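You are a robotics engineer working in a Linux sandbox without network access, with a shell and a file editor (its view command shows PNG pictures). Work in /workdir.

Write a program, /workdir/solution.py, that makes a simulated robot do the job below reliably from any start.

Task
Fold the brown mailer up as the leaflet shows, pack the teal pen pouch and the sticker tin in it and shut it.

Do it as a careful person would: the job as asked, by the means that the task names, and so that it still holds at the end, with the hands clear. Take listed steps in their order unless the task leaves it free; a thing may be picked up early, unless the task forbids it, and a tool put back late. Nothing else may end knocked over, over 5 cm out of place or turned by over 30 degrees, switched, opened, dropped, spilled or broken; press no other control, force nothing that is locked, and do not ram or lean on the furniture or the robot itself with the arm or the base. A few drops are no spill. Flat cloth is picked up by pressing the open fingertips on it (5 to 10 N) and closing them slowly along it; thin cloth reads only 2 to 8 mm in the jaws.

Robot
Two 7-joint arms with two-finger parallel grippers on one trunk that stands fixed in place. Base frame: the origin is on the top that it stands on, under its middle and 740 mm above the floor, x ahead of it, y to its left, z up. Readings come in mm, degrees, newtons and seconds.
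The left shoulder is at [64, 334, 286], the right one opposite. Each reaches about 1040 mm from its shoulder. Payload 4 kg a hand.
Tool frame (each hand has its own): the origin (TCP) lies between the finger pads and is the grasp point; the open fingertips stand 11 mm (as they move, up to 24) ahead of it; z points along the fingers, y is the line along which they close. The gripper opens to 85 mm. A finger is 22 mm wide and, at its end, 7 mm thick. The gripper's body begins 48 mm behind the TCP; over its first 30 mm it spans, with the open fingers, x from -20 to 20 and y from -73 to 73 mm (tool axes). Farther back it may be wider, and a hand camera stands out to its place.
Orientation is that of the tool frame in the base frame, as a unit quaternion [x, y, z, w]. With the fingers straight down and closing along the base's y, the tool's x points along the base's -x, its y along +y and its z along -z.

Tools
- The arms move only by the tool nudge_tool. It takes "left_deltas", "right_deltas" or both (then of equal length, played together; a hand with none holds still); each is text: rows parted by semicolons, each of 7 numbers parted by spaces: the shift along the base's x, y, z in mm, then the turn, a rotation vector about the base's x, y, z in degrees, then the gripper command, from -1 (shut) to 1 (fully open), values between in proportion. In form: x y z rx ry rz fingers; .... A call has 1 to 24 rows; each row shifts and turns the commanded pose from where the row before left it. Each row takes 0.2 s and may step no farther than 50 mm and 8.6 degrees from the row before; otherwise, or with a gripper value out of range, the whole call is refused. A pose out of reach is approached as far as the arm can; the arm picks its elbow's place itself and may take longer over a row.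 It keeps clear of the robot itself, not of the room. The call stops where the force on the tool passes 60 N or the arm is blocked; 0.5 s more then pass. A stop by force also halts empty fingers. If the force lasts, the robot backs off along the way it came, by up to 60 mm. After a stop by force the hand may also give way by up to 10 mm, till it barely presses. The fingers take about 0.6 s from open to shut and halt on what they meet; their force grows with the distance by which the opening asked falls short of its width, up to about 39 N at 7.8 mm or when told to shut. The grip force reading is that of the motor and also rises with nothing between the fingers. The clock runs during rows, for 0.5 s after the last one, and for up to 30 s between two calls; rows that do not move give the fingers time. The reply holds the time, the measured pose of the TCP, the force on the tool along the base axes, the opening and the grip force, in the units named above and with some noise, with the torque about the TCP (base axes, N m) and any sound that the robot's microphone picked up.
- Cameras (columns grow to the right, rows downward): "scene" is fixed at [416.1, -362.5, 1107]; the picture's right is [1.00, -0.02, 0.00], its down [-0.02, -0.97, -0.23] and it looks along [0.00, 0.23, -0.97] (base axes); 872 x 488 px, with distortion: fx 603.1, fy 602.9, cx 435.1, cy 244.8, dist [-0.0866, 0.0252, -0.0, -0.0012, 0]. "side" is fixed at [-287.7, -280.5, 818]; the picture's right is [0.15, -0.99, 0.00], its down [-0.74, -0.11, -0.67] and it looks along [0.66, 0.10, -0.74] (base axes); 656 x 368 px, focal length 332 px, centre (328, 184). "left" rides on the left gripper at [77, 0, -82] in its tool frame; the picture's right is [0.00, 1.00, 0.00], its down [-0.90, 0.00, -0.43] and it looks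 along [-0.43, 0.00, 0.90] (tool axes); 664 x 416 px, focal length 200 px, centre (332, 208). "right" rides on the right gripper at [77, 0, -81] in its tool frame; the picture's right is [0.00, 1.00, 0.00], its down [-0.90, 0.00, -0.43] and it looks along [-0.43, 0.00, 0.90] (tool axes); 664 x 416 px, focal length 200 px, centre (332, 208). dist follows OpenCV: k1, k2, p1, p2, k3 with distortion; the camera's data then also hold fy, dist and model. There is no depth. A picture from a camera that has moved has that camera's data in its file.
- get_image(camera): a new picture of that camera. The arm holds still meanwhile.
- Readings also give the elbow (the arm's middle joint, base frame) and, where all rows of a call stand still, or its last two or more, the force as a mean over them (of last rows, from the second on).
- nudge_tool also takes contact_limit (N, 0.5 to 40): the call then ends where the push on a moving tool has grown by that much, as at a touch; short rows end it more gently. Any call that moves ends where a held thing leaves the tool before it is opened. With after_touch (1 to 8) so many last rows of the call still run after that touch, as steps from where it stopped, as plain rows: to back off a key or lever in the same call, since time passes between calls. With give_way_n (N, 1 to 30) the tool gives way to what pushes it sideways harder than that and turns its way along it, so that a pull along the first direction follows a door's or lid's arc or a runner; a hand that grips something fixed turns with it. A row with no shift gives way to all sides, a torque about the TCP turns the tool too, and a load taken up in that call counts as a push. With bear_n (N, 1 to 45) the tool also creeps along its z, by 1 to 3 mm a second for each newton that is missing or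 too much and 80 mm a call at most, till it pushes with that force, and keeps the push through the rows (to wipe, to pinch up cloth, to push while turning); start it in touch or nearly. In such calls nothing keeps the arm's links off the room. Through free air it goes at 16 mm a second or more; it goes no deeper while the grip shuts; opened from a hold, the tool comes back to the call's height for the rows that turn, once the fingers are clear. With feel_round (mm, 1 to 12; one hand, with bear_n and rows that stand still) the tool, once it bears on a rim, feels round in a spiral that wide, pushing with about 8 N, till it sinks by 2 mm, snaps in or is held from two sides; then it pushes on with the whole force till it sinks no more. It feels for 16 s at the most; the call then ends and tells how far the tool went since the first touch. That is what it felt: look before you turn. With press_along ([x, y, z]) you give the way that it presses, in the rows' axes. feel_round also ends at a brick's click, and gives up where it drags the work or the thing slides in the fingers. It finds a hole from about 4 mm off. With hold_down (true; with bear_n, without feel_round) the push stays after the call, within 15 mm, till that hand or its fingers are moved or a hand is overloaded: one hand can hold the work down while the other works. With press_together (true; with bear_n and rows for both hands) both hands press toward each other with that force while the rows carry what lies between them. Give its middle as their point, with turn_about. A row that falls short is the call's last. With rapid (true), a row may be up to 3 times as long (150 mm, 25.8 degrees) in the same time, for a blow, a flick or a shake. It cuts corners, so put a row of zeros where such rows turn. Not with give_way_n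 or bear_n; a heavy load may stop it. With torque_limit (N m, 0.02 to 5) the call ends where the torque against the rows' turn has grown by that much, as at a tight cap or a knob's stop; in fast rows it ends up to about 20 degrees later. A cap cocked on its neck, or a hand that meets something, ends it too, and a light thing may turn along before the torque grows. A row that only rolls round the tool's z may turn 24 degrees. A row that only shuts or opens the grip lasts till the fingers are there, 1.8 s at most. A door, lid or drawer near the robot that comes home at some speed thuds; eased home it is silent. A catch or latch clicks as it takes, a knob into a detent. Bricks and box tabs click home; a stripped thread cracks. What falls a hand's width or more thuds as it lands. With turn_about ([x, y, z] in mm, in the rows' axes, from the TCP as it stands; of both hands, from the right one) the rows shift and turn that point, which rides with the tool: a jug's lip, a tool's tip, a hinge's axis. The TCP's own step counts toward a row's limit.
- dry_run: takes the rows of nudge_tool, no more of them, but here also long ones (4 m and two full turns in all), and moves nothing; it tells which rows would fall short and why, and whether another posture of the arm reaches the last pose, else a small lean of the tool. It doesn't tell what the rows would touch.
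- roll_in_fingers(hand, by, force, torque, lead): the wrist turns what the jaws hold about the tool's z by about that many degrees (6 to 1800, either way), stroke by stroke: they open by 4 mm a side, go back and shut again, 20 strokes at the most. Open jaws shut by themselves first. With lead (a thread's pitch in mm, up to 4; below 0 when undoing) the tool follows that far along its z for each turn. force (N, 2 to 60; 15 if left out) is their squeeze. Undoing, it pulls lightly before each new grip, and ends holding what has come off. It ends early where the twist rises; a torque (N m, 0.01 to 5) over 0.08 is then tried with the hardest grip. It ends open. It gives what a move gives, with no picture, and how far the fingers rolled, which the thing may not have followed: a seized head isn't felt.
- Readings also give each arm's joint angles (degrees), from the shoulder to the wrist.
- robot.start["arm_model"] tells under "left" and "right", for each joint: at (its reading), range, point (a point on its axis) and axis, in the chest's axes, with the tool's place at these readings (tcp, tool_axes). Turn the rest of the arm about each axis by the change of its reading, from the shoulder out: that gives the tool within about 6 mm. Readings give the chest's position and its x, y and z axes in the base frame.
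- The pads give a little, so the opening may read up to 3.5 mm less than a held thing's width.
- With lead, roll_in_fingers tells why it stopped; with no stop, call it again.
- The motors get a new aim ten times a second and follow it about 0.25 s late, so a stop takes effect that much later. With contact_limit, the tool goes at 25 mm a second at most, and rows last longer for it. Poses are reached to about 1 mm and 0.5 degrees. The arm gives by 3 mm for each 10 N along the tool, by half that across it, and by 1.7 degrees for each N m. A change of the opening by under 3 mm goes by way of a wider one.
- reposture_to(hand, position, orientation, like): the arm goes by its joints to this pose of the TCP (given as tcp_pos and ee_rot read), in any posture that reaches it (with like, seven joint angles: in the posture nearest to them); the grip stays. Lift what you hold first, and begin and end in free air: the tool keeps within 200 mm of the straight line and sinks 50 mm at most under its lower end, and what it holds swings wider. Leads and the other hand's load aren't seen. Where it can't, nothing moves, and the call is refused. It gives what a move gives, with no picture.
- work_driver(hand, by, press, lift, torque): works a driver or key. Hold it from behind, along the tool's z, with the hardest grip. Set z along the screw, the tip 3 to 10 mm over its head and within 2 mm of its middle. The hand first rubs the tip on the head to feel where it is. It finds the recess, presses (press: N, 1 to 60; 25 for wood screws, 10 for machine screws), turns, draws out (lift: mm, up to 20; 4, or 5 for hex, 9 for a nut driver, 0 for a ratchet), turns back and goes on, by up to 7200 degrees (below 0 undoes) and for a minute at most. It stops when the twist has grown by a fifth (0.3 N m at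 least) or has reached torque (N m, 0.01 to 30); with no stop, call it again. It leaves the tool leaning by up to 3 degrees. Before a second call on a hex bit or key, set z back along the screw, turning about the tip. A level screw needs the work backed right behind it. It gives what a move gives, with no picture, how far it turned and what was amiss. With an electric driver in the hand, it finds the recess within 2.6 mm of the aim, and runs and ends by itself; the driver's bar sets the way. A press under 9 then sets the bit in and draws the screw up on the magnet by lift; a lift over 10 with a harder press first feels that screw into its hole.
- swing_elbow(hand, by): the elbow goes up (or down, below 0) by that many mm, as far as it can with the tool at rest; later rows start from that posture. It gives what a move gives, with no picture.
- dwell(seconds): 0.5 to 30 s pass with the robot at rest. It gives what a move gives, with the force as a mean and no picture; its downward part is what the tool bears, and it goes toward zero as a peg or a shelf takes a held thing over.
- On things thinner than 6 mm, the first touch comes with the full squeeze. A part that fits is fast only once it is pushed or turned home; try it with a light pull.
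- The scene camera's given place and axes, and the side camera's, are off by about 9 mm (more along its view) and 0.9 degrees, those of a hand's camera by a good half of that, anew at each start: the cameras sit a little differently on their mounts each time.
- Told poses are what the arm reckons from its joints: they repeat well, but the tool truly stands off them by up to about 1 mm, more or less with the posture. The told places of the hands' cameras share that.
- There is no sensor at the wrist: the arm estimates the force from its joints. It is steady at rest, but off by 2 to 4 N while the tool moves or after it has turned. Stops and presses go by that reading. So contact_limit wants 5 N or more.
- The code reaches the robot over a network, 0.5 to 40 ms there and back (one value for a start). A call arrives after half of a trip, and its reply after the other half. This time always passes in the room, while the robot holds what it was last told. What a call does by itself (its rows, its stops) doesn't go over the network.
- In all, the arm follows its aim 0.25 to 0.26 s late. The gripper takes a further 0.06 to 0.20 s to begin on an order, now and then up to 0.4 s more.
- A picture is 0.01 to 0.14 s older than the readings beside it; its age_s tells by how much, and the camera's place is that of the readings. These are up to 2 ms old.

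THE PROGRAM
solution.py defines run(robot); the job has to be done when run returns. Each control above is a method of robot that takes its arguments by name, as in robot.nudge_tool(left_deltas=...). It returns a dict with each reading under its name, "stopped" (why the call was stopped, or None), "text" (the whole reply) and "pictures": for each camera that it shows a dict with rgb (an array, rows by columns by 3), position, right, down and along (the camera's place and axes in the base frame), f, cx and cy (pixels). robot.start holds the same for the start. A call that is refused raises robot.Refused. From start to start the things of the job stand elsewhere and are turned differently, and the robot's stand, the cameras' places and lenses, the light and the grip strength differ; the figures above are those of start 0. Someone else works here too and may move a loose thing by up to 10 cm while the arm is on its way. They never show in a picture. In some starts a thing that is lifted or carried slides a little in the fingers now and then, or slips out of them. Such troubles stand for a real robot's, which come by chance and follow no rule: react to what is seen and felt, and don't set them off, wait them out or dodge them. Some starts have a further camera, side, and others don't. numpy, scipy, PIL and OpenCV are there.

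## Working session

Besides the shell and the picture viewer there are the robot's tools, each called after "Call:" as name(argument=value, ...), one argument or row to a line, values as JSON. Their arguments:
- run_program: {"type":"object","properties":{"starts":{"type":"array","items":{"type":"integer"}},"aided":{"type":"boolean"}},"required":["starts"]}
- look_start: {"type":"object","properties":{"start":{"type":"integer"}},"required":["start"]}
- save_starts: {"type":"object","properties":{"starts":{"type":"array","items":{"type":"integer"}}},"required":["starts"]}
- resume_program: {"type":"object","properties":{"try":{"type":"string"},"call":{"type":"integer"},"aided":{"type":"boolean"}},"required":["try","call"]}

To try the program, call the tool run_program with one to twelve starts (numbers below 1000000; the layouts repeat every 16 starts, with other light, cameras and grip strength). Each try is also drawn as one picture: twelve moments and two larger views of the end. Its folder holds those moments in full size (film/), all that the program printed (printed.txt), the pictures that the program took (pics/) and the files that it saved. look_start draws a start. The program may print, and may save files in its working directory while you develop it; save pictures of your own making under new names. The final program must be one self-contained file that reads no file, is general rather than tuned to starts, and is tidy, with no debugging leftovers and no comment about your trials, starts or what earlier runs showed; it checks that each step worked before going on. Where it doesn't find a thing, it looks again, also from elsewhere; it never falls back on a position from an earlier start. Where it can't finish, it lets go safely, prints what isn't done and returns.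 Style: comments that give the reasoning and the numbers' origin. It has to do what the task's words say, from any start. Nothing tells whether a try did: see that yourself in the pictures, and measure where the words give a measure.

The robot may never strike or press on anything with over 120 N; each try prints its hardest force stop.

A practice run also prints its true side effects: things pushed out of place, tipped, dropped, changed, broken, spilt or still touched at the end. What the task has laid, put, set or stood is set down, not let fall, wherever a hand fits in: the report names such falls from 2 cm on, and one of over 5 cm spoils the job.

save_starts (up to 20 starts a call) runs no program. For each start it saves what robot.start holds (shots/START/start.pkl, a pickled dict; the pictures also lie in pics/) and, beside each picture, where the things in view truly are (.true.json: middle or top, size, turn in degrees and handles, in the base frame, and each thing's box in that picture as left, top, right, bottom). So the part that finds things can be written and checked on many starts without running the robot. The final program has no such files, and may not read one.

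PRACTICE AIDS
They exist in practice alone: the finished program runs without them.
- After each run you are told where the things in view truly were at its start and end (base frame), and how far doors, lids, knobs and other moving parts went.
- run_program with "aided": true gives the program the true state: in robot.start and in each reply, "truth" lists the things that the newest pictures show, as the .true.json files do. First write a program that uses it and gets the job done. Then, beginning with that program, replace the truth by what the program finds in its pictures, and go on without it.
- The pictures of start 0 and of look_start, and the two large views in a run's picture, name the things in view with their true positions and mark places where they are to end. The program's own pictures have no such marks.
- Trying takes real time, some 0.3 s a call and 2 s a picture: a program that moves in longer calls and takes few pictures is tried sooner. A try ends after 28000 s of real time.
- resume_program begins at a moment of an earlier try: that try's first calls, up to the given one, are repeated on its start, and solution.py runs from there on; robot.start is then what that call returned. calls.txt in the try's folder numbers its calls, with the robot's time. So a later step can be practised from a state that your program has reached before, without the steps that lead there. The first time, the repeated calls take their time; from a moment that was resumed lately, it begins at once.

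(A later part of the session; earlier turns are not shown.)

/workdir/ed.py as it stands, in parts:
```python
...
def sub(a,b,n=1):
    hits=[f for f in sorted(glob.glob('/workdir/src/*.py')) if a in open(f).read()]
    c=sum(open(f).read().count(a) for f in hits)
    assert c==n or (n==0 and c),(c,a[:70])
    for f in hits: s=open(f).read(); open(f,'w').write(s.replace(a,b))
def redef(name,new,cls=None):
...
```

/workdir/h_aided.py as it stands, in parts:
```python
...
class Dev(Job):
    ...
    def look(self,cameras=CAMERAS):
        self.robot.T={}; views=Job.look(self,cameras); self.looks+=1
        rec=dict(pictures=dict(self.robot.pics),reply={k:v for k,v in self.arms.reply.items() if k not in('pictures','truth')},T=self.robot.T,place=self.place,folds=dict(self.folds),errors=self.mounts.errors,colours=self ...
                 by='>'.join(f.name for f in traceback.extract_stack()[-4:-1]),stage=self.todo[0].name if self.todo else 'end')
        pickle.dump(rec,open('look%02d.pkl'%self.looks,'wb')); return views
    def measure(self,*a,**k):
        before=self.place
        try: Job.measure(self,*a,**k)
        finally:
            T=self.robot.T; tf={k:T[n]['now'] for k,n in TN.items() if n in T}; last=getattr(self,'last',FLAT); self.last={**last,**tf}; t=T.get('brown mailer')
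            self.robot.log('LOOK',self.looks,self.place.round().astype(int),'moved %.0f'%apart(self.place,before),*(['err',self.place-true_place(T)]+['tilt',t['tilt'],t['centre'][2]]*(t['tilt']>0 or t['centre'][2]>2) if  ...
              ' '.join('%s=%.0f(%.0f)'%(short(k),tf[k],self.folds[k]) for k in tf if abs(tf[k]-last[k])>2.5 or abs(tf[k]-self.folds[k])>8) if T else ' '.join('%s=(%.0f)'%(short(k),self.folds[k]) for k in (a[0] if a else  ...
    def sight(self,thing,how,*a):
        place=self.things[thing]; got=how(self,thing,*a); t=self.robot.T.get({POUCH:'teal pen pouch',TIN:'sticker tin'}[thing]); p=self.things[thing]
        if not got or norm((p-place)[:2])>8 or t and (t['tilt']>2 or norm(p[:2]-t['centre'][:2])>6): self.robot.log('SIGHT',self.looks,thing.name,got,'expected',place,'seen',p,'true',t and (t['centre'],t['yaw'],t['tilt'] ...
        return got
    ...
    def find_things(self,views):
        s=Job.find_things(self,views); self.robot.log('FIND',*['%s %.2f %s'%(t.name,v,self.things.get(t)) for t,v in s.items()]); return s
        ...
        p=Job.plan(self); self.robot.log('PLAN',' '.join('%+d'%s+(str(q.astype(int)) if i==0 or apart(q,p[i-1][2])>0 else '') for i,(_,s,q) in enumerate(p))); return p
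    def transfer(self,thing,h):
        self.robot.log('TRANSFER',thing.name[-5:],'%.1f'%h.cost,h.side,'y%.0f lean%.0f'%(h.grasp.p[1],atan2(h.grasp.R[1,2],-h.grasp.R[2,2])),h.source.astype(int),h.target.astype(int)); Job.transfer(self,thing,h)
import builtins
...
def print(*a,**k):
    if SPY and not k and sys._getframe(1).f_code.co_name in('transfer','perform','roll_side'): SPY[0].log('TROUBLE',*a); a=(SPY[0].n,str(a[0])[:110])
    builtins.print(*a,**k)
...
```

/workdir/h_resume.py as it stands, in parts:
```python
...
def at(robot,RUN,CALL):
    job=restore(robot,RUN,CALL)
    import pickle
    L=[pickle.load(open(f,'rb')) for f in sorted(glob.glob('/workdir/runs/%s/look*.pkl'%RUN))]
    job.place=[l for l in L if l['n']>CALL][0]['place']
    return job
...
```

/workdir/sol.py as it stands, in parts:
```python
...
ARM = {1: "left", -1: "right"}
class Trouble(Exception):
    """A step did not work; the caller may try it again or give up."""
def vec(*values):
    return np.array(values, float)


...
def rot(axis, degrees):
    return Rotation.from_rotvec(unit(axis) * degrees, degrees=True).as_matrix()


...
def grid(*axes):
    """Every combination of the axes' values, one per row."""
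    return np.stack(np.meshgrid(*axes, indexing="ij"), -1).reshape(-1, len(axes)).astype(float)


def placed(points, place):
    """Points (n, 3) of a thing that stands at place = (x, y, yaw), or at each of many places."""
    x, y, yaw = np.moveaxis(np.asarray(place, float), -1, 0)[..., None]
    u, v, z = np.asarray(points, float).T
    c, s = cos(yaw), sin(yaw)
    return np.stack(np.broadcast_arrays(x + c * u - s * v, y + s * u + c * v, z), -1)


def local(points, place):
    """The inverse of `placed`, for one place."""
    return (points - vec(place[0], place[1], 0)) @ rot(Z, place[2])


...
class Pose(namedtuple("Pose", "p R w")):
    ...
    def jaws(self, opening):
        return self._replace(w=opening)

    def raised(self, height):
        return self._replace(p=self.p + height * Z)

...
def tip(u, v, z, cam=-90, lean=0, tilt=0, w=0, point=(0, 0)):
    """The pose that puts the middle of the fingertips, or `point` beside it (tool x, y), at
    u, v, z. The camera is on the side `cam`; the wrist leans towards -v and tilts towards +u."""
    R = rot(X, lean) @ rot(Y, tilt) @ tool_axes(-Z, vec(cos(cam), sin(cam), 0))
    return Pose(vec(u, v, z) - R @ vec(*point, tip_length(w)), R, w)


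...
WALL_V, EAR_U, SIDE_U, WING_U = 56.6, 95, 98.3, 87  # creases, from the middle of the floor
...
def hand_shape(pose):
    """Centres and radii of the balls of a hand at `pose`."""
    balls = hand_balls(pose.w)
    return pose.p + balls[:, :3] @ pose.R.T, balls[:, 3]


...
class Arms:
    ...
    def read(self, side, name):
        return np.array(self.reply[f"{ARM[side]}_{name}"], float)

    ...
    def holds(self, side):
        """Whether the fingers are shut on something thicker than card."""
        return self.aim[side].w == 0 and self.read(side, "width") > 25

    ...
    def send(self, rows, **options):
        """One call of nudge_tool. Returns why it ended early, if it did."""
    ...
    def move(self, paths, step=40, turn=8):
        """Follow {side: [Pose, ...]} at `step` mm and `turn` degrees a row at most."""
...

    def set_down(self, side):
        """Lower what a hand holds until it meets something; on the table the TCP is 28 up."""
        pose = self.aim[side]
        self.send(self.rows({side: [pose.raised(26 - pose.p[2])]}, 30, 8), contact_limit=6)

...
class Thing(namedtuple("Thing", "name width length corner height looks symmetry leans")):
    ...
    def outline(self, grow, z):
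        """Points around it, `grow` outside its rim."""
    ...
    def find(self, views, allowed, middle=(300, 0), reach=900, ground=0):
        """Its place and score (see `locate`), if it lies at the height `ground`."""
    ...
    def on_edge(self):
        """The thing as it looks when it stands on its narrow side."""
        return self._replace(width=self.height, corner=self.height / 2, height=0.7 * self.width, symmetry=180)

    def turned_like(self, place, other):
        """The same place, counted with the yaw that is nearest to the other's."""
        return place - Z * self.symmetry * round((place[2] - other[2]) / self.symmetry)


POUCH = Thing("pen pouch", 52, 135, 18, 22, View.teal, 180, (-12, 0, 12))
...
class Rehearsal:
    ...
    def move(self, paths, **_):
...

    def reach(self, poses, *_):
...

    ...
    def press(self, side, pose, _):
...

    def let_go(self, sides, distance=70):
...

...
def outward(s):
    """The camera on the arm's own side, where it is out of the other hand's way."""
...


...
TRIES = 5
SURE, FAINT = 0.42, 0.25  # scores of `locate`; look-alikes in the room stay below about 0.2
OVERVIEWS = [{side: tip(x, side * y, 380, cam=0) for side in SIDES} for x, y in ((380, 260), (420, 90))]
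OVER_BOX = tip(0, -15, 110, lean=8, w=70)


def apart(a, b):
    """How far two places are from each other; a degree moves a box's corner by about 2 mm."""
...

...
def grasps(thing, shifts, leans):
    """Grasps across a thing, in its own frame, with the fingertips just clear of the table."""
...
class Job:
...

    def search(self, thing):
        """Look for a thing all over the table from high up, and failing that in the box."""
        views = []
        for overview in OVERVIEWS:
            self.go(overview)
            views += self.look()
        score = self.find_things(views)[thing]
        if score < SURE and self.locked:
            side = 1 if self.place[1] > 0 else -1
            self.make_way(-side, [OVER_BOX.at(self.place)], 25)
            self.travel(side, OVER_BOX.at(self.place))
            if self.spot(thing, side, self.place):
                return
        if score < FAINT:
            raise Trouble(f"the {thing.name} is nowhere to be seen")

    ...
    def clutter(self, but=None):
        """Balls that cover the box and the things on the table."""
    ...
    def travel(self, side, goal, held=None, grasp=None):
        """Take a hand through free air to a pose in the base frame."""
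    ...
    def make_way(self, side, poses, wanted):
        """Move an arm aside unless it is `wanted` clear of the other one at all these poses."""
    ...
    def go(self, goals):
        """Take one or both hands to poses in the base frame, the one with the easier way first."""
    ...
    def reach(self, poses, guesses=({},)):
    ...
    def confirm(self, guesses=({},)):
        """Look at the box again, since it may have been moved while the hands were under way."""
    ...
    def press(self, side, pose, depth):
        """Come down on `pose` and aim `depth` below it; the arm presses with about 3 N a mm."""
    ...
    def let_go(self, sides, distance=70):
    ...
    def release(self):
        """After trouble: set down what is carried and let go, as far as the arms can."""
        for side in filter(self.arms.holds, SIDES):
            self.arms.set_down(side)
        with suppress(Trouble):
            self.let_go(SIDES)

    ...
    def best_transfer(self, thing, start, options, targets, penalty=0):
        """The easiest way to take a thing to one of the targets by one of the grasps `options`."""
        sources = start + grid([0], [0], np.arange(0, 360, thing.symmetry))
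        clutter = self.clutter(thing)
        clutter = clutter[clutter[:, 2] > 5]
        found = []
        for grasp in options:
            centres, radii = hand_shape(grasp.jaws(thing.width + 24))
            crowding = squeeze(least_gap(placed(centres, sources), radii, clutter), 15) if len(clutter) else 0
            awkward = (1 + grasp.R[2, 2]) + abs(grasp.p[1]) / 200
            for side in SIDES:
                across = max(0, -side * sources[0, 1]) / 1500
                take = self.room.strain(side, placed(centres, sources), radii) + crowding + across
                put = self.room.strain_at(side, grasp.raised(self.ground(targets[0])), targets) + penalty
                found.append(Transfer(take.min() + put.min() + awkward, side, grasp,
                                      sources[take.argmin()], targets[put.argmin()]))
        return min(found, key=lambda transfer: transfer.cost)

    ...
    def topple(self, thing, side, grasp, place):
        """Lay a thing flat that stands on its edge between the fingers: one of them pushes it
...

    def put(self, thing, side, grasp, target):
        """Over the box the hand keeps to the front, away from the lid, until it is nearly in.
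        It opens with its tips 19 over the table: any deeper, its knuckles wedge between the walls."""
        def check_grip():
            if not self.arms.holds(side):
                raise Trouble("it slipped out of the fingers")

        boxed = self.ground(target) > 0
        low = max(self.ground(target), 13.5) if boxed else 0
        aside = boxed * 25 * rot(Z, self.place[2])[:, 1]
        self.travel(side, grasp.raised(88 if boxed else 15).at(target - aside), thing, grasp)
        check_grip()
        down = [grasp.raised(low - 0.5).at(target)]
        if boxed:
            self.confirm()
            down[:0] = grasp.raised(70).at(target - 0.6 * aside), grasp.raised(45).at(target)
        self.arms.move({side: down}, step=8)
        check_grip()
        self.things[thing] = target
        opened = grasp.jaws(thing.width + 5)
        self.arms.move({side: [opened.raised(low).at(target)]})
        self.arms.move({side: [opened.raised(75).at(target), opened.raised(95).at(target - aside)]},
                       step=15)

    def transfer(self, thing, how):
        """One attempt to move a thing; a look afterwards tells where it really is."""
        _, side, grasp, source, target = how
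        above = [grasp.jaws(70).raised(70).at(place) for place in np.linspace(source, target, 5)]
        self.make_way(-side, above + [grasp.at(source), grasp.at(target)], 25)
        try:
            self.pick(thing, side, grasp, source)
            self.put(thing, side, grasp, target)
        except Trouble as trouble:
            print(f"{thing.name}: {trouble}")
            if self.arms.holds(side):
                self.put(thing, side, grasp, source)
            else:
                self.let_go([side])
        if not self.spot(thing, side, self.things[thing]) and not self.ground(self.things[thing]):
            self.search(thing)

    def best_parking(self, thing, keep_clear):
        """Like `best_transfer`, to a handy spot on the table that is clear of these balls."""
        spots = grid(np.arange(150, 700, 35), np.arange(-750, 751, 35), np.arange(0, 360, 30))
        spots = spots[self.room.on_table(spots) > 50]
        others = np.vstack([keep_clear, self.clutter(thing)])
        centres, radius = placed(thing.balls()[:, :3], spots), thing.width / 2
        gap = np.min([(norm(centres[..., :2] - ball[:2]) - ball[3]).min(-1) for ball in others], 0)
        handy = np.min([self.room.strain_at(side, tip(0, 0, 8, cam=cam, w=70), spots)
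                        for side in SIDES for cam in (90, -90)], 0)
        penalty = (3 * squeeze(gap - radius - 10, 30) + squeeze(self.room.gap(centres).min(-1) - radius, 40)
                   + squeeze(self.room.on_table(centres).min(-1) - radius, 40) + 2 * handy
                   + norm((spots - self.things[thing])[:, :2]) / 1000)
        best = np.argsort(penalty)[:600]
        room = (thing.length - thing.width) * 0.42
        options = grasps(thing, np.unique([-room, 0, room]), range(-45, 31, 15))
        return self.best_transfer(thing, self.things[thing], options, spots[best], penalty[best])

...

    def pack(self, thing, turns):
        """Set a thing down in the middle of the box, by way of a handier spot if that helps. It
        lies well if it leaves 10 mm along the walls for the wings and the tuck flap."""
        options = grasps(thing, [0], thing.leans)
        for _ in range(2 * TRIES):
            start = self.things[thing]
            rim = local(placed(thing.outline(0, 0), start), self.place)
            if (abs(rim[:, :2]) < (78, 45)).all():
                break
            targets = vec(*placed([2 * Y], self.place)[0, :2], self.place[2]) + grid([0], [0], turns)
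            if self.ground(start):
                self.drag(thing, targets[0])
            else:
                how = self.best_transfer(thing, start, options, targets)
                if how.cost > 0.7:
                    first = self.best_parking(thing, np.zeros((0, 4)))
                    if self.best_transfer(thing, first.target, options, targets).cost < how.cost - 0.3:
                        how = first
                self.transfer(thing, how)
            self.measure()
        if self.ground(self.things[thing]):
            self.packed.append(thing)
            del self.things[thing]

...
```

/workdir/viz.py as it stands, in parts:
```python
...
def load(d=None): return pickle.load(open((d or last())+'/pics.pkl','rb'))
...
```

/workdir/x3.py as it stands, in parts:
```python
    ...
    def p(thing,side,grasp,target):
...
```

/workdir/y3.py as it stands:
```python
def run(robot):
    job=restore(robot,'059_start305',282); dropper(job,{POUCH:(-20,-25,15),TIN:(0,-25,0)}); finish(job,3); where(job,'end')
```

Call:
resume_program(
  try="059_start305",
  call=282,
  aided=true,
)

```text
start 305: the program ran to its end; ended at 808 s after 253 calls; force stops 0; side effects: order pouch was dropped, not set down; order tin was dropped, not set down; teal pen pouch was let fall 7 cm into its place; sticker tin was let fall 6 cm into its place; picture: runs/064_start305/film.png
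truly, at the start (base frame, mm): brown mailer middle [252.0, -183.0, 2.0], turned 125.0 degrees; teal pen pouch middle [182.0, -568.0, 11.0], turned -44.0 degrees; brown mailer inside top [249.0, -186.0, 3.0], turned 125.0 degrees; sticker tin middle [260.0, 86.0, 9.0], turned 59.0 degrees; brown mailer front wall middle [324.0, -133.0, 2.0], turned to 0.0 degrees (shut 90.0, open 0.0); brown mailer right front ear middle [255.0, -36.0, 2.0], turned to -0.0 degrees (shut 90.0, open 0.0); brown mailer left front ear middle [392.0, -233.0, 2.0], turned to -0.0 degrees (shut 90.0, open 0.0); brown mailer right outer wall middle [178.0, -77.0, 2.0], turned to -0.0 degrees (shut 90.0, open 0.0); brown mailer right wall top middle [158.0, -48.0, 2.0], turned to 0.0 degrees (shut 90.0, open 0.0); brown mailer right inner wall middle [139.0, -20.0, 2.0], turned to 0.0 degrees (shut 90.0, open 0.0); brown mailer left outer wall middle [326.0, -290.0, 2.0], turned to -0.0 degrees (shut 90.0, open 0.0); brown mailer back wall middle [180.0, -234.0, 2.0], turned to -0.0 degrees (shut 90.0, open 0.0); brown mailer left wall top middle [346.0, -319.0, 2.0], turned to -0.0 degrees (shut 90.0, open 0.0); brown mailer right back ear middle [113.0, -134.0, 2.0], turned to 0.0 degrees (shut 90.0, open 0.0); brown mailer left inner wall middle [366.0, -347.0, 2.0], turned to -0.0 degrees (shut 90.0, open 0.0); brown mailer left back ear middle [249.0, -331.0, 2.0], turned to 0.0 degrees (shut 90.0, open 0.0)
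truly, at the end (base frame, mm): brown mailer middle [312.0, -120.0, 2.0], turned 100.0 degrees; teal pen pouch middle [319.0, -131.0, 14.0], turned -169.0 degrees; brown mailer inside top [308.0, -121.0, 3.0], turned 100.0 degrees; sticker tin middle [347.0, -116.0, 28.0], turned -103.0 degrees; brown mailer tuck flap middle [239.0, -134.0, 201.0], turned to -0.0 degrees (shut 90.0, open 0.0); brown mailer left lid wing middle [266.0, -241.0, 119.0], turned to 0.1 degrees (shut 90.0, open 0.0); brown mailer lid middle [246.0, -133.0, 119.0], turned to 0.1 degrees (shut 90.0, open 0.0); brown mailer left wall top middle [329.0, -214.0, 64.0], turned to 93.8 degrees (shut 90.0, open 0.0); brown mailer left front ear middle [360.0, -208.0, 32.0], turned to 89.5 degrees (shut 90.0, open 0.0); brown mailer left outer wall middle [330.0, -217.0, 33.0], turned to 89.6 degrees (shut 90.0, open 0.0); brown mailer left inner wall middle [328.0, -210.0, 33.0], turned to 85.5 degrees (shut 90.0, open 0.0); brown mailer left back ear middle [295.0, -220.0, 34.0], turned to 89.5 degrees (shut 90.0, open 0.0); brown mailer front wall middle [367.0, -110.0, 33.0], turned to 89.8 degrees (shut 90.0, open 0.0); brown mailer right lid wing middle [226.0, -24.0, 119.0], turned to 0.1 degrees (shut 90.0, open 0.0); brown mailer back wall middle [253.0, -131.0, 33.0], turned to 84.8 degrees (shut 90.0, open 0.0); brown mailer right wall top middle [295.0, -27.0, 64.0], turned to 92.4 degrees (shut 90.0, open 0.0)
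truly, parts that move: brown mailer front wall turns from 90 (shut) to 0 (open) degrees: 0 at the start, -0.1 to 147 on the way, 89.8 at the end; brown mailer right front ear turns from 90 (shut) to 0 (open) degrees: -0 at the start, -27.9 to 150.4 on the way, 89.5 at the end; brown mailer left front ear turns from 90 (shut) to 0 (open) degrees: -0 at the start, -27.9 to 150.3 on the way, 89.5 at the end; brown mailer right outer wall turns from 90 (shut) to 0 (open) degrees: -0 at the start, -0 to 90.4 on the way, 89.6 at the end; brown mailer right wall top turns from 90 (shut) to 0 (open) degrees: 0 at the start, 0 to 99.3 on the way, 92.4 at the end; brown mailer right inner wall turns from 90 (shut) to 0 (open) degrees: 0 at the start, 0 to 108.1 on the way, 87 at the end; brown mailer left outer wall turns from 90 (shut) to 0 (open) degrees: -0 at the start, -0 to 90.3 on the way, 89.6 at the end; brown mailer back wall turns from 90 (shut) to 0 (open) degrees: -0 at the start, -0 to 87.5 on the way, 84.8 at the end
dropped 314 pouch [-21. -24.  27.] yaw 100 tilt 51
315 pen pouch: it slipped out of the fingers
dropped 442 pouch [-12.  -5.  14.] yaw 90 tilt 0 r tin [ -2. -35.  28.] yaw 156 tilt 60
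443 sticker tin: it slipped out of the fingers
458 pack the sticker tin: the sticker tin is nowhere to be seen
475 sticker tin: it is not where it was
490 pack the sticker tin: the sticker tin is nowhere to be seen
507 sticker tin: it is not where it was
522 pack the sticker tin: the sticker tin is nowhere to be seen
FAIL pack the sticker tin SystemError('third try')
end 535 pouch [-12.  -5.  14.] yaw 90 tilt 0 r tin [ -2. -35.  28.] yaw 156 tilt 60
```

```bash
cd /workdir; grep -E "SIGHT|LOOK|TRANSFER|FIND|TROUBLE|=====" runs/064_start305/log.txt | cut -c1-170 | head -70; cat ov.py | head -30
```

```text
===== pack the pen pouch
LOOK 1 [ 316 -142  100] moved 1 err [ 0.1  1.3 -0.2] fe+=90(90) be+=90(90) o+=90(90) t+=92(90) i+=87(90) fe-=90(90) be-=90(90) o-=90(90) t-=94(90) i-=85(90)
TRANSFER pouch 0.0 -1 y-4 lean12 [ 185 -564  316] [ 313 -142  190]
TROUBLE pen pouch: it slipped out of the fingers
SIGHT 3 pen pouch False expected [ 180. -570.  136.] seen [ 180. -570.  136.] true ([343.0, -161.0, 27.0], -160.0, 51)
FIND pen pouch 0.40 [ 333. -167.    9.] sticker tin 0.71 [291. 271.  -7.]
SIGHT 6 pen pouch False expected [ 333. -167.    9.] seen [ 333. -167.    9.] true ([343.0, -161.0, 27.0], -160.0, 51)
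SIGHT 6 pen pouch None expected [ 180. -570.  136.] seen [ 333. -167.    9.] true ([343.0, -161.0, 27.0], -160.0, 51)
LOOK 7 [ 315 -143  100] moved 1 err [-0.4  1.1 -0.1] front=90(90) back=85(85)
SIGHT 8 pen pouch True expected [ 333. -167.    9.] seen [ 340.4 -152.2   10. ] true ([342.0, -153.0, 14.0], -170.0, 0)
LOOK 9 [ 310 -136  100] moved 9 err [-0.2  1.1  0.3] 
SIGHT 10 pen pouch True expected [ 340.4 -152.2   10. ] seen [ 327.3 -149.5   10. ] true ([327.0, -150.0, 14.0], -170.0, 0)
LOOK 11 [ 301 -133  101] moved 10 err [-0.2  1.2  0.1] 
SIGHT 12 pen pouch True expected [ 327.3 -149.5   10. ] seen [ 312.9 -144.8   10. ] true ([312.0, -146.0, 14.0], -170.0, 0)
LOOK 13 [ 293 -131  101] moved 8 err [-0.3  1.2 -0.1] 
SIGHT 14 pen pouch True expected [ 312.9 -144.8   10. ] seen [ 304.4 -140.8   11. ] true ([303.0, -142.0, 14.0], -169.0, 0)
LOOK 15 [ 287 -129  101] moved 8 err [-0.7  0.9  0.1] 
SIGHT 16 pen pouch True expected [ 304.4 -140.8   11. ] seen [ 294.7 -138.1   11. ] true ([293.0, -139.0, 14.0], -169.0, 0)
LOOK 17 [ 283 -127  101] moved 4 err [-0.1  1.4  0.1] 
LOOK 19 [ 280 -125  101] moved 5 err [-0.2  1.2  0. ] 
LOOK 21 [ 275 -123  101] moved 5 err [-0.2  1.2  0.1] 
LOOK 23 [ 271 -121  102] moved 6 err [-0.5  1.4 -0. ] 
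LOOK 25 [ 268 -120  102] moved 3 err [-0.3  1.2 -0. ] 
LOOK 26 [ 268 -119  102] moved 0 err [-0.4  1.2 -0. ] 
===== pack the sticker tin
LOOK 27 [ 268 -120  101] moved 2 err [-0.   0.9 -0.5] 
LOOK 28 [ 312 -120  100] moved 1 err [ 0.5  0.6 -0.5] 
LOOK 29 [ 312 -119  100] moved 1 err [-0.1  0.9 -0.1] 
TRANSFER r tin 0.0 1 y-4 lean12 [291 271  53] [ 309 -119  100]
TROUBLE sticker tin: it slipped out of the fingers
SIGHT 31 sticker tin False expected [290. 270.   0.] seen [290. 270.   0.] true ([347.0, -116.0, 28.0], -103.0, 60)
FIND sticker tin 0.14 [290. 270.   0.]
SIGHT 34 sticker tin False expected [290. 270.   0.] seen [290. 270.   0.] true ([347.0, -116.0, 28.0], -103.0, 60)
TROUBLE pack the sticker tin: the sticker tin is nowhere to be seen
LOOK 35 [ 312 -119  100] moved 0 err [ 0.2  1.3 -0.2] 
FIND sticker tin 0.19 [290. 270.   0.]
===== pack the sticker tin
LOOK 37 [ 312 -119  100] moved 0 err [-0.1  1.  -0. ] 
TRANSFER r tin 0.0 1 y-4 lean12 [290 270  60] [ 309 -119  100]
SIGHT 38 sticker tin False expected [290. 270.   0.] seen [290. 270.   0.] true ([347.0, -116.0, 28.0], -103.0, 60)
TROUBLE sticker tin: it is not where it was
SIGHT 39 sticker tin False expected [290. 270.   0.] seen [290. 270.   0.] true ([347.0, -116.0, 28.0], -103.0, 60)
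FIND sticker tin 0.16 [290. 270.   0.]
SIGHT 42 sticker tin False expected [290. 270.   0.] seen [290. 270.   0.] true ([347.0, -116.0, 28.0], -103.0, 60)
TROUBLE pack the sticker tin: the sticker tin is nowhere to be seen
LOOK 43 [ 312 -119  100] moved 1 err [0.5 1.6 0.1] 
FIND sticker tin 0.13 [290. 270.   0.]
===== pack the sticker tin
LOOK 45 [ 312 -119  100] moved 1 err [-0.2  1.  -0. ] 
TRANSFER r tin 0.0 1 y-4 lean12 [290 270  60] [ 309 -119  100]
SIGHT 46 sticker tin False expected [290. 270.   0.] seen [290. 270.   0.] true ([347.0, -116.0, 28.0], -103.0, 60)
TROUBLE sticker tin: it is not where it was
SIGHT 47 sticker tin False expected [290. 270.   0.] seen [290. 270.   0.] true ([347.0, -116.0, 28.0], -103.0, 60)
FIND sticker tin 0.17 [290. 270.   0.]
SIGHT 50 sticker tin False expected [290. 270.   0.] seen [290. 270.   0.] true ([347.0, -116.0, 28.0], -103.0, 60)
TROUBLE pack the sticker tin: the sticker tin is nowhere to be seen
LOOK 51 [ 312 -119  100] moved 0 err [ 0.3  1.2 -0.2] 
FIND sticker tin 0.20 [290. 270.   0.]
===== pack the sticker tin
from data import *
from sol import *
import sys
rows=[]
for a in sys.argv[2:]:
    st,k=map(int,a.split(':')); L=load_look(sys.argv[1],st,k); V=L['views']
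    tp,tf,_=true_state(L)
    place,folds,share=track_box(V,L['place'],[L['folds']],crease_limits([s for s in SIDES if L["folds"]["inner",s]==90]),(),120,None)
    print(a,L['by'],'%.2f'%share,place-tp,[tuple(np.round(agreement([v],place,folds))) for v in V],'true state',[tuple(np.round(agreement([v],tp,{**L['folds'],**tf}))) for v in V]); print(L['errors'].reshape(3,6))
    row=[]
    for v in V:
        im=overlay(v,place,folds)
        if v.camera=='scene': c=v.project(vec(*L['place'][:2],35))*2; row.append(cv2.resize(cv2.getRectSubPix(im,(700,624),tuple(c)),(560,500),interpolation=cv2.INTER_AREA))
        else: row.append(cv2.resize(im[:,100:-100],(678,500),interpolation=cv2.INTER_AREA))
    rows.append(np.hstack(row))
cv2.imwrite('v/a.png',np.vstack(rows)[...,::-1])
```

```bash
cd /workdir; cat data.py | head -40; cat > q.py <<'E'
from data import *
import cv2,numpy as np,pickle
rows=[]
for ks in ((5,6),(33,34)):
    row=[]
    for k,cams in zip(ks,(('scene','left'),None)):
        L=pickle.load(open('runs/064_start305/look%02d.pkl'%k,'rb'))
        for c in cams or ['right']:
            im=cv2.imdecode(L['pictures'][c]['rgb'],-1)
            row.append(cv2.resize(im,(int(im.shape[1]*416/im.shape[0]),416)))
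    rows.append(np.hstack(row))
cv2.imwrite('v/a.png',np.vstack(rows)[...,::-1])
E
python3 q.py
```

```text
import pickle,glob,json,numpy as np,cv2,viz
np.set_printoptions(precision=1,suppress=True,linewidth=190)
def survey(i): return pickle.load(open(sorted(glob.glob(f'/workdir/runs/0[23]*_start{i}/survey.pkl'))[-1],'rb'))
def truth(i):
    T={}
    for f in glob.glob(f'/workdir/shots/{i%16}/pics/*.true.json'):
        for t in json.load(open(f))['things']: T[t['name']]=t
    return {k:np.array([*T[n]['centre'][:2],T[n]['yaw']]) for k,n in dict(box='brown mailer',pouch='teal pen pouch',tin='sticker tin',leaflet='mailer leaflet').items() if n in T}
import sol,types
MODEL={k:v for k,v in pickle.load(open('/workdir/shots/0/start.pkl','rb')).items() if k in('arm_model','chest position')}
def arms_of(r): return sol.Arms(types.SimpleNamespace(start={**MODEL,**r}))
def views_of(i):
    S=survey(i); out=[]; col={}
    for r in S[::-1]:
        a=arms_of(r); balls=np.vstack([sol.TRUNK,a.balls(1),a.balls(-1)])
        for c,p in r['pictures'].items():
            if c=='side': continue
            v=sol.View(c,p,balls,col.get(c)); col[c]=v.table_colour; v.rgb=p['rgb']; out.append(v)
    return out
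def classes(v):
    im=v.rgb//3
    for f,c in (('table',(200,200,0)),('card',(200,100,0)),('floor',(120,0,0)),('paper',(255,255,255)),('teal',(0,255,255))): im[getattr(v,f)()]=c
    m=v.free<0.5; im[m]=v.rgb[m]//2+np.uint8([0,0,100]); return im
def overlay(v,place,folds,k=2):
    o=sol.Outline(v,place,folds); m,q=o.match(1.5); im=cv2.resize(v.rgb,None,fx=k,fy=k,interpolation=cv2.INTER_CUBIC)
    for p,g in zip(o.pixels,q): cv2.circle(im,tuple(np.int32(((p+.5)*k-.5)*16)),20,(0,255,0) if g>.4 else (255,0,0),-1,cv2.LINE_AA,4)
    return im
REF={'back wall':(0,56.6),'front wall':(0,-56.6),'left outer wall':(-98.3,0),'right outer wall':(98.3,0)}
def fine_truth(things,flat=False):
    T={t['name'].replace('brown mailer ',''):t for t in things}; t=T['brown mailer']; ref=dict(REF)
    if flat: ref.update({'left wall top':(-161.3,0),'right wall top':(161.3,0),'left inner wall':(-168.1,0),'right inner wall':(168.1,0),'lid':(0,119.5),'tuck flap':(0,228.3)})
    A=np.array([(0,0)]+[ref[k] for k in ref if k in T])@[1,1j]; B=np.array([t['centre'][:2]]+[T[k]['pivot'][:2] for k in ref if k in T])@[1,1j]
    r=((B-B.mean())*np.conj(A-A.mean())).sum()+3300*np.exp(1j*np.radians(t['yaw'])); r/=abs(r); c=B.mean()-r*A.mean(); return np.array([c.real,c.imag,np.degrees(np.angle(r))])
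def start_truth(i): return fine_truth([t for f in glob.glob(f'/workdir/shots/{i%16}/pics/*.true.json') for t in json.load(open(f))['things']],True)
def load_look(run,start,k):
    d=glob.glob(f'/workdir/runs/*{run}_start{start}')[0]; L=pickle.load(open(f'{d}/look{k:02d}.pkl','rb')); a=arms_of(L['reply']); balls=np.vstack([sol.TRUNK,a.balls(1),a.balls(-1)]); V=[]
    for i,c in enumerate(sol.CAMERAS):
        p=dict(L['pictures'][c]); p['rgb']=cv2.imdecode(p['rgb'],1); v=sol.View(c,p,balls,L['colours'].get(c)); v.rgb=p['rgb']; v.error=L['errors'].reshape(-1,6)[i]; V.append(v)
    L['views']=V; L['arms']=a; return L
def true_state(L):
```

View /workdir/v/a.png

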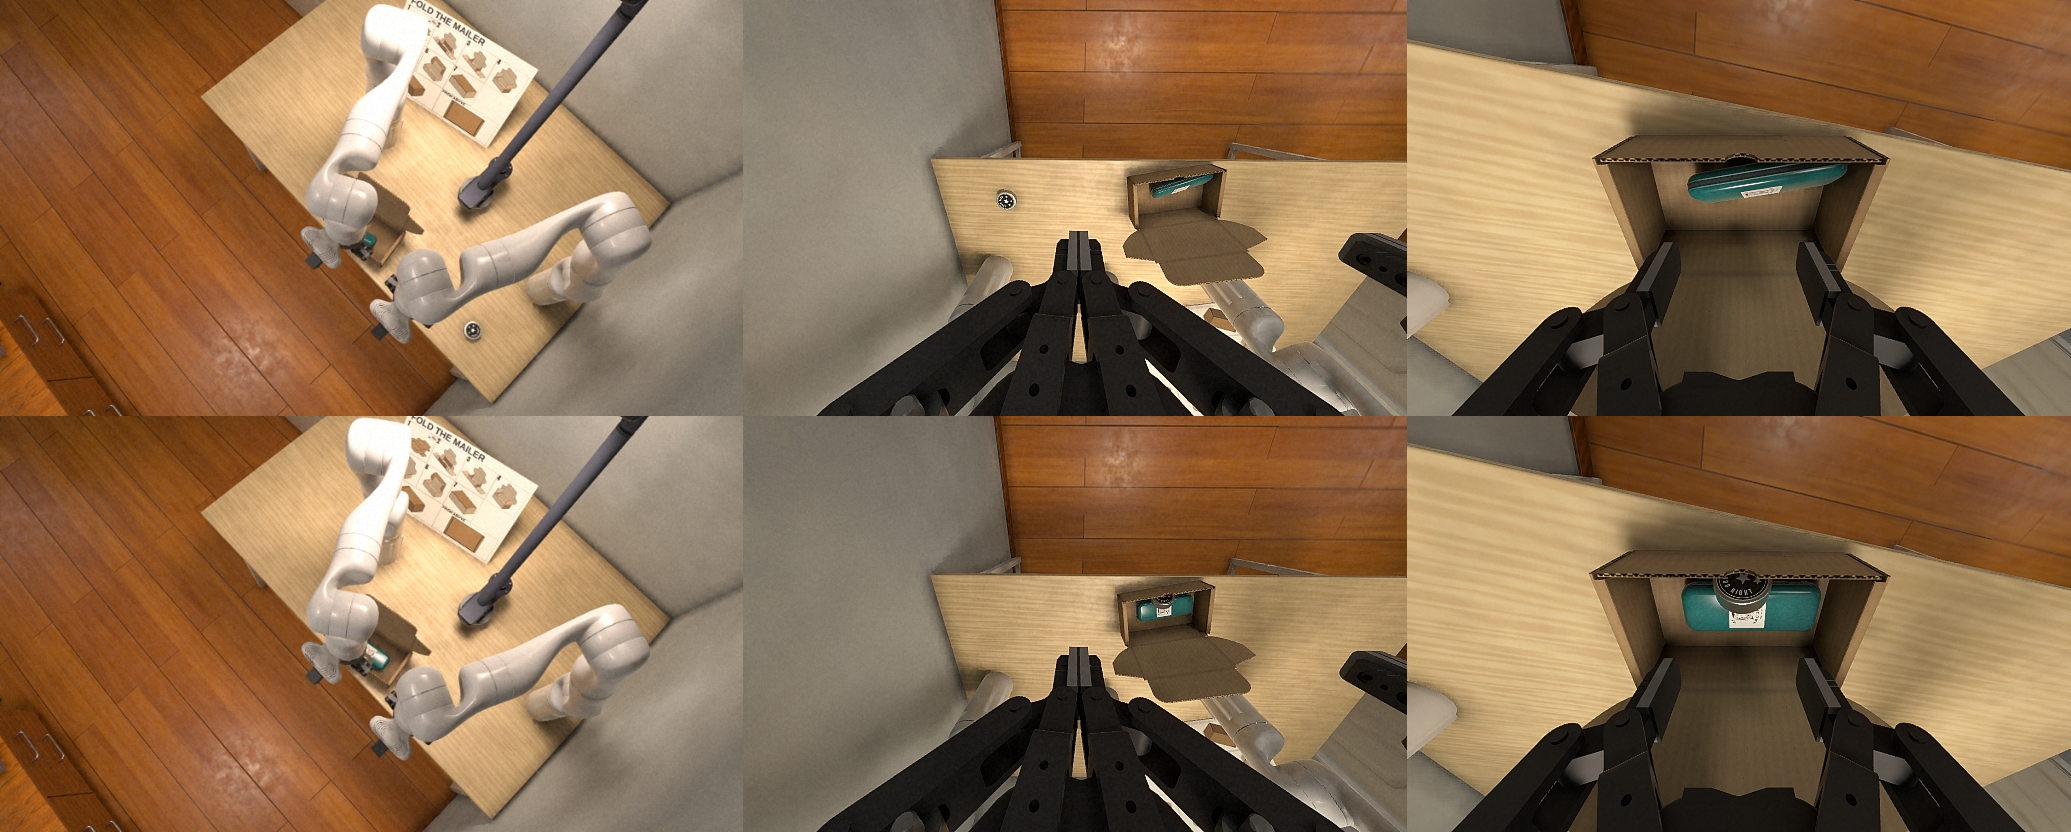

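```bash
cd /workdir; cat ed.py; grep -E "drag" runs/064_start305/log.txt | head -8 | cut -c1-170; cat smoke.py | head -60
```

```text
import glob
def sub(a,b,n=1):
    hits=[f for f in sorted(glob.glob('/workdir/src/*.py')) if a in open(f).read()]
    c=sum(open(f).read().count(a) for f in hits)
    assert c==n or (n==0 and c),(c,a[:70])
    for f in hits: s=open(f).read(); open(f,'w').write(s.replace(a,b))
def redef(name,new,cls=None):
    "replace (or delete) a top-level def/class, or a method of cls"
    import ast
    for f in sorted(glob.glob('/workdir/src/*.py')):
        s=open(f).read(); body=ast.parse(s).body
        if cls: body=[m for c in body if getattr(c,'name',0)==cls for m in c.body]
        for n in body:
            if getattr(n,'name',0)==name:
                L=s.split('\n'); a=min([n.lineno]+[d.lineno for d in n.decorator_list])-1; b=n.end_lineno
                if not new.strip(): b+=1 if cls else 2
                open(f,'w').write('\n'.join(L[:a]+(new.strip('\n').split('\n') if new.strip() else [])+L[b:])); return
    raise KeyError(name)
335 560s pack>drag l[211 -143 380] F[-3 -5 0] w0 r*[-27 -13 25] F[4 -1 10] w50
336 563s pack>drag l[211 -143 380] F[-3 -5 -0] w0 r*[-2 -0 25] F[-1 -5 11] w51
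337 564s pack>drag l[211 -143 380] F[-3 -5 0] w0 r*[0 2 109] F[4 -4 0] w70
343 572s pack>drag l[203 -148 380] F[-3 -5 -0] w0 r*[-21 -27 25] F[4 0 11] w50
344 574s pack>drag l[203 -148 380] F[-3 -5 0] w0 r*[1 0 25] F[3 -3 8] w51
345 576s pack>drag l[203 -149 380] F[-3 -5 1] w0 r*[0 3 109] F[5 -4 -0] w70
351 587s pack>drag l[198 -158 380] F[-3 -6 0] w0 r*[-21 -24 25] F[5 -1 10] w51
352 590s pack>drag l[198 -158 380] F[-4 -6 0] w0 r*[-1 -1 25] F[2 -6 10] w50
"replays saved pictures through the Job's seeing code"
from data import *
import solution as S,types,os
os.chdir('/tmp')
def robot(run,st,k):
    L=load_look(run,st,k); pics={c:{**L['pictures'][c],'rgb':v.rgb} for c,v in zip(S.CAMERAS,L['views'])}; rep={**L['reply'],'pictures':pics,'stopped':None,**MODEL}
    f=lambda **k:rep
    return L,types.SimpleNamespace(start=rep,Refused=KeyError,get_image=f,nudge_tool=f,reposture_to=f,swing_elbow=f,dwell=f)
L,r=robot('036',12,1); spy=S.Spy(r); j=spy.job=S.Dev(spy); j.survey(); print(j.place,*j.things.values())
j.search(S.TIN); j.recover(S.STAGES[4],S.OVERVIEWS[0]); print(j.place,*j.things.values(),{short(k):round(v) for k,v in j.folds.items() if abs(v)>4})
L,spy.r=robot('036',12,39); j.place=L['place']; j.folds=L['folds']; j.arms.reply=L['reply']
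for t in (S.POUCH,S.TIN):
    j.things[t]=j.place+[50,50,0]; print(j.spot(t,1,j.place),j.things[t]-j.place); j.pack(t,(90,)); print(j.packed[-1].name)
```

```bash
cd /workdir; cp -r src /tmp/src_c9; cat > e.py <<'E'
from ed import *
sub('''OVER_BOX = tip(0, -15, 110, lean=8, w=70)
''','')
redef('spot','''
    def spot(self, thing, side, place, least=SURE):
        """Look for a thing near a place, from the hand above it. Returns whether it is seen."""
        views, ground = self.look([ARM[side]]), self.ground(place)
        if ground:
            sights = [thing.find(views, None, place[:2], 80, ground)]
        else:
            sights = [shape.find(views, partial(self.may_lie, thing), place[:2], 130)
                      for shape in (thing, thing.on_edge())]
        place, score = max(sights, key=lambda sight: sight[1])
        if score > least:
            self.things[thing] = place
        return score > least

    def peer(self, thing):
        """Look for a thing from right above the box. If it leans on a wall, it shows faintly."""
        side = 1 if self.place[1] > 0 else -1
        pose = tip(-side * 70, -10, 110, cam=outward(side), lean=5).at(self.place)
        self.make_way(-side, [pose], 25)
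        self.travel(side, pose)
        return self.spot(thing, side, self.place, FAINT)
''',cls='Job')
redef('search','''
    def search(self, thing):
        """Look for a thing all over the table from high up, and failing that in the box."""
        views = []
        for overview in OVERVIEWS:
            self.go(overview)
            views += self.look()
        if self.find_things(views)[thing] < FAINT and not (self.locked and self.peer(thing)):
            raise Trouble(f"the {thing.name} is nowhere to be seen")
''',cls='Job')
redef('set_down','''
    def touch_down(self, side, lowest=26):
        """Lower a hand until it meets something. With a thing on the table the TCP is 28 up."""
        pose = self.aim[side]
        self.send(self.rows({side: [pose.raised(lowest - pose.p[2])]}, 30, 8), contact_limit=8)
''',cls='Arms')
sub('self.arms.set_down(side)','self.arms.touch_down(side)')
sub('''            centres, radii = hand_shape(grasp.jaws(thing.width + 24))
''','''            centres, radii = hand_shape(grasp.jaws(thing.width + 24).raised(self.ground(start)))
''')
redef('pick','''
    def hand_height(self, place):
        """How much higher than on the table a hand takes or leaves a thing at this place. With
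        its tips under 19 in the box, its knuckles would wedge between the walls."""
        return max(self.ground(place), 13.5) if self.ground(place) else 0

    def pick(self, thing, side, grasp, source):
        place, boxed = source, self.ground(source) > 0
        grasp = grasp.raised(self.hand_height(source) - 3 * boxed)
        opened = grasp.jaws(thing.width + (10 if boxed and thing is POUCH else 24))
        self.travel(side, opened.raised(75).at(source))
        if not boxed:
            seen = self.spot(thing, side, source)
            place = thing.turned_like(self.things[thing], source)
            if not seen or apart(place, source) > 25:
                raise Trouble("it is not where it was")
        self.arms.move({side: [opened.raised(75).at(place), opened.raised(25).at(place)]}, step=20)
        self.arms.move({side: [opened.at(place)]}, step=7)
        if self.arms.pose(side).p[2] > grasp.p[2] + 4:
            raise Trouble("a finger came down on it")
        self.arms.move({side: [grasp.at(place)]})
        if abs(self.arms.read(side, "width") - thing.height) < 5:
            self.topple(thing, side, grasp, place)
            raise Trouble("it stood on its edge")
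        self.arms.move({side: [grasp.raised(88 if boxed else 15).at(place)]}, step=8)
        if abs(self.arms.read(side, "width") - thing.width) > 5:
            raise Trouble("it does not sit well in the fingers")
''',cls='Job')
redef('put','''
    def put(self, thing, side, grasp, target):
        """Over the box the hand keeps to the front, away from the lid, until it is nearly in.
        On the table it feels its way down, since the thing may hang tilted in the fingers."""
        def check_grip():
            if not self.arms.holds(side):
                raise Trouble("it slipped out of the fingers")

        boxed = self.ground(target) > 0
        aside = boxed * 25 * rot(Z, self.place[2])[:, 1]
        down = grasp.raised(self.hand_height(target) - 0.5).at(target)
        self.travel(side, grasp.raised(88 if boxed else 25).at(target - aside), thing, grasp)
        check_grip()
        if boxed:
            self.confirm()
            way = [grasp.raised(70).at(target - 0.6 * aside), grasp.raised(45).at(target), down]
            self.arms.move({side: way}, step=8)
        else:
            self.arms.touch_down(side, down.p[2])
        check_grip()
        self.things[thing] = target
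        opened = grasp.jaws(thing.width + 5)
        self.arms.move({side: [self.arms.aim[side].jaws(opened.w)]})
        self.arms.move({side: [opened.raised(75).at(target), opened.raised(95).at(target - aside)]},
                       step=15)
''',cls='Job')
redef('transfer','''
    def transfer(self, thing, how):
        """One attempt to move a thing. Returns whether it was set down at the target; a look
        afterwards tells where it really is."""
        _, side, grasp, source, target = how
        above = [grasp.jaws(70).raised(70).at(place) for place in np.linspace(source, target, 5)]
        self.make_way(-side, above + [grasp.at(source), grasp.at(target)], 25)
        set_down = False
        try:
            self.pick(thing, side, grasp, source)
            self.put(thing, side, grasp, target)
            set_down = True
        except Trouble as trouble:
            print(f"{thing.name}: {trouble}")
            if self.arms.holds(side):
                self.put(thing, side, grasp, source)
            else:
                self.let_go([side])
        if not self.spot(thing, side, self.things[thing]):
            self.search(thing)
        return set_down
''',cls='Job')
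redef('drag','''
    def centre_pouch(self):
        """Beside a wall the pouch cannot be gripped, so two fingertips draw it to the middle of
        the box. The other hand pins the box by the top of a side, or it would slide along."""
        u, v, turn = local(self.things[POUCH], self.place) - self.place[2] * Z
        s, turn = (1 if u > 0 else -1), turn % 180 - 90
        pin = tip(-s * EAR_U, -20, 66, lean=8, tilt=-s * 25)
        start = tip(u, np.clip(v, -28, 28), 100, cam=turn - 90, lean=max(0, v / 2), w=40)
        self.reach({s: start, -s: pin.raised(50)})
        self.press(-s, pin, 5)
        self.arms.touch_down(s)
        middle = tip(0, 0, self.arms.aim[s].p[2] - start.p[2] + 100, lean=max(0, v / 2), w=40)
        self.move({s: [middle]}, step=3, turn=3)
        self.move({s: [middle.raised(80)], -s: [pin.raised(50)]})

    def lies_well(self, thing, play):
        """Whether a thing lies over the middle of the box, where the pouch does give or take
        `play`. There it leaves the way free for the wings and the tuck flap."""
        rim = local(placed(thing.outline(0, 0), self.things[thing]), self.place)
        return (abs(rim[:, :2]) < vec(POUCH.length, POUCH.width) / 2 + play).all()

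    def take_out(self, thing):
        """Take a thing that has fallen into the box out again, so that it can be set in properly."""
        self.peer(thing)
        if thing is POUCH and not self.lies_well(POUCH, (20, 6)):
            self.centre_pouch()
        else:
            self.transfer(thing, self.best_parking(thing))
''',cls='Job')
redef('pack','''
    def pack(self, thing, turns):
        """Set a thing down in the middle of the box, by way of a handier spot if that helps."""
        options = grasps(thing, [0], thing.leans)
        for _ in range(2 * TRIES):
            targets = vec(*placed([2 * Y], self.place)[0, :2], self.place[2]) + grid([0], [0], turns)
            if self.ground(self.things[thing]):
                self.take_out(thing)
            else:
                how = self.best_transfer(thing, self.things[thing], options, targets)
                if how.cost > 0.7:
                    first = self.best_parking(thing)
                    if self.best_transfer(thing, first.target, options, targets).cost < how.cost - 0.3:
                        how = first
                if self.transfer(thing, how) and self.lies_well(thing, (10, 18)):
                    self.packed.append(thing)
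                    del self.things[thing]
                    return
            self.measure()
''',cls='Job')
sub('''    def best_parking(self, thing, keep_clear):''','''    def best_parking(self, thing, *keep_clear):''')
sub('''others = np.vstack([keep_clear, self.clutter(thing)])''','''others = np.vstack([*keep_clear, self.clutter(thing)])''')
E
python3 e.py; sed -i 's/; Job.transfer(self,thing,h)/; return Job.transfer(self,thing,h)/' h_aided.py; ./mk h_aided.py h_resume.py x3.py y3.py; python3 -c "import solution"
```

```text
(no output)
```

Call:
resume_program(
  try="059_start305",
  call=282,
  aided=true,
)

```text
start 305: the program ran to its end; ended at 1392 s after 588 calls; force stops 0; side effects: order pouch was dropped, not set down; order tin was dropped, not set down; teal pen pouch was let fall 7 cm into its place; sticker tin was let fall 6 cm into its place; picture: runs/065_start305/film.png
truly, at the start (base frame, mm): brown mailer middle [252.0, -183.0, 2.0], turned 125.0 degrees; teal pen pouch middle [182.0, -568.0, 11.0], turned -44.0 degrees; brown mailer inside top [249.0, -186.0, 3.0], turned 125.0 degrees; sticker tin middle [260.0, 86.0, 9.0], turned 59.0 degrees; brown mailer front wall middle [324.0, -133.0, 2.0], turned to 0.0 degrees (shut 90.0, open 0.0); brown mailer right front ear middle [255.0, -36.0, 2.0], turned to -0.0 degrees (shut 90.0, open 0.0); brown mailer left front ear middle [392.0, -233.0, 2.0], turned to -0.0 degrees (shut 90.0, open 0.0); brown mailer right outer wall middle [178.0, -77.0, 2.0], turned to -0.0 degrees (shut 90.0, open 0.0); brown mailer right wall top middle [158.0, -48.0, 2.0], turned to 0.0 degrees (shut 90.0, open 0.0); brown mailer right inner wall middle [139.0, -20.0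, 2.0], turned to 0.0 degrees (shut 90.0, open 0.0); brown mailer left outer wall middle [326.0, -290.0, 2.0], turned to -0.0 degrees (shut 90.0, open 0.0); brown mailer back wall middle [180.0, -234.0, 2.0], turned to -0.0 degrees (shut 90.0, open 0.0); brown mailer left wall top middle [346.0, -319.0, 2.0], turned to -0.0 degrees (shut 90.0, open 0.0); brown mailer right back ear middle [113.0, -134.0, 2.0], turned to 0.0 degrees (shut 90.0, open 0.0); brown mailer left inner wall middle [366.0, -347.0, 2.0], turned to -0.0 degrees (shut 90.0, open 0.0); brown mailer left back ear middle [249.0, -331.0, 2.0], turned to 0.0 degrees (shut 90.0, open 0.0)
truly, at the end (base frame, mm): brown mailer middle [323.0, -151.0, 2.0], turned 97.0 degrees; teal pen pouch middle [315.0, -149.0, 14.0], turned 5.0 degrees; brown mailer inside top [319.0, -151.0, 3.0], turned 97.0 degrees; sticker tin middle [323.0, -150.0, 34.0], turned -90.0 degrees; brown mailer lid middle [255.0, -159.0, 119.0], turned to -0.6 degrees (shut 90.0, open 0.0); brown mailer front wall middle [378.0, -144.0, 33.0], turned to 91.2 degrees (shut 90.0, open 0.0); brown mailer right wall top middle [311.0, -56.0, 64.0], turned to 91.2 degrees (shut 90.0, open 0.0); brown mailer left wall top middle [334.0, -245.0, 64.0], turned to 93.4 degrees (shut 90.0, open 0.0); brown mailer back wall middle [264.0, -158.0, 33.0], turned to 84.7 degrees (shut 90.0, open 0.0); brown mailer right inner wall middle [312.0, -60.0, 33.0], turned to 88.1 degrees (shut 90.0, open 0.0); brown mailer tuck flap middle [247.0, -160.0, 201.0], turned to -0.0 degrees (shut 90.0, open 0.0); brown mailer left inner wall middle [334.0, -241.0, 33.0], turned to 85.9 degrees (shut 90.0, open 0.0); brown mailer right outer wall middle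 [311.0, -53.0, 33.0], turned to 89.6 degrees (shut 90.0, open 0.0); brown mailer left outer wall middle [335.0, -248.0, 33.0], turned to 89.6 degrees (shut 90.0, open 0.0); brown mailer right lid wing middle [242.0, -49.0, 119.0], turned to 0.1 degrees (shut 90.0, open 0.0); brown mailer left lid wing middle [268.0, -268.0, 119.0], turned to 0.1 degrees (shut 90.0, open 0.0)
truly, parts that move: brown mailer front wall turns from 90 (shut) to 0 (open) degrees: 0 at the start, 0 to 91.2 on the way, 91.2 at the end; brown mailer right front ear turns from 90 (shut) to 0 (open) degrees: -0 at the start, -0 to 89.5 on the way, 89.5 at the end; brown mailer left front ear turns from 90 (shut) to 0 (open) degrees: -0 at the start, -0 to 89.5 on the way, 89.5 at the end; brown mailer right outer wall turns from 90 (shut) to 0 (open) degrees: -0 at the start, -0 to 90.4 on the way, 89.6 at the end; brown mailer right wall top turns from 90 (shut) to 0 (open) degrees: 0 at the start, 0 to 92.4 on the way, 91.2 at the end; brown mailer right inner wall turns from 90 (shut) to 0 (open) degrees: 0 at the start, 0 to 88.1 on the way, 88.1 at the end; brown mailer left outer wall turns from 90 (shut) to 0 (open) degrees: -0 at the start, -0 to 89.6 on the way, 89.6 at the end; brown mailer back wall turns from 90 (shut) to 0 (open) degrees: -0 at the start, -0 to 84.9 on the way, 84.7 at the end
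dropped 312 pouch [-21. -24.  27.] yaw 100 tilt 49
313 pen pouch: it slipped out of the fingers
dropped 765 pouch [ 1.  2. 14.] yaw -90 tilt 0 r tin [ -1. -30.  26.] yaw 143 tilt 45
766 sticker tin: it slipped out of the fingers
795 sticker tin: it does not sit well in the fingers
818 sticker tin: it does not sit well in the fingers
DONE
end 870 pouch [ 3.  8. 14.] yaw -92 tilt 0 r tin [ 1. -0. 34.] yaw 173 tilt 0
```

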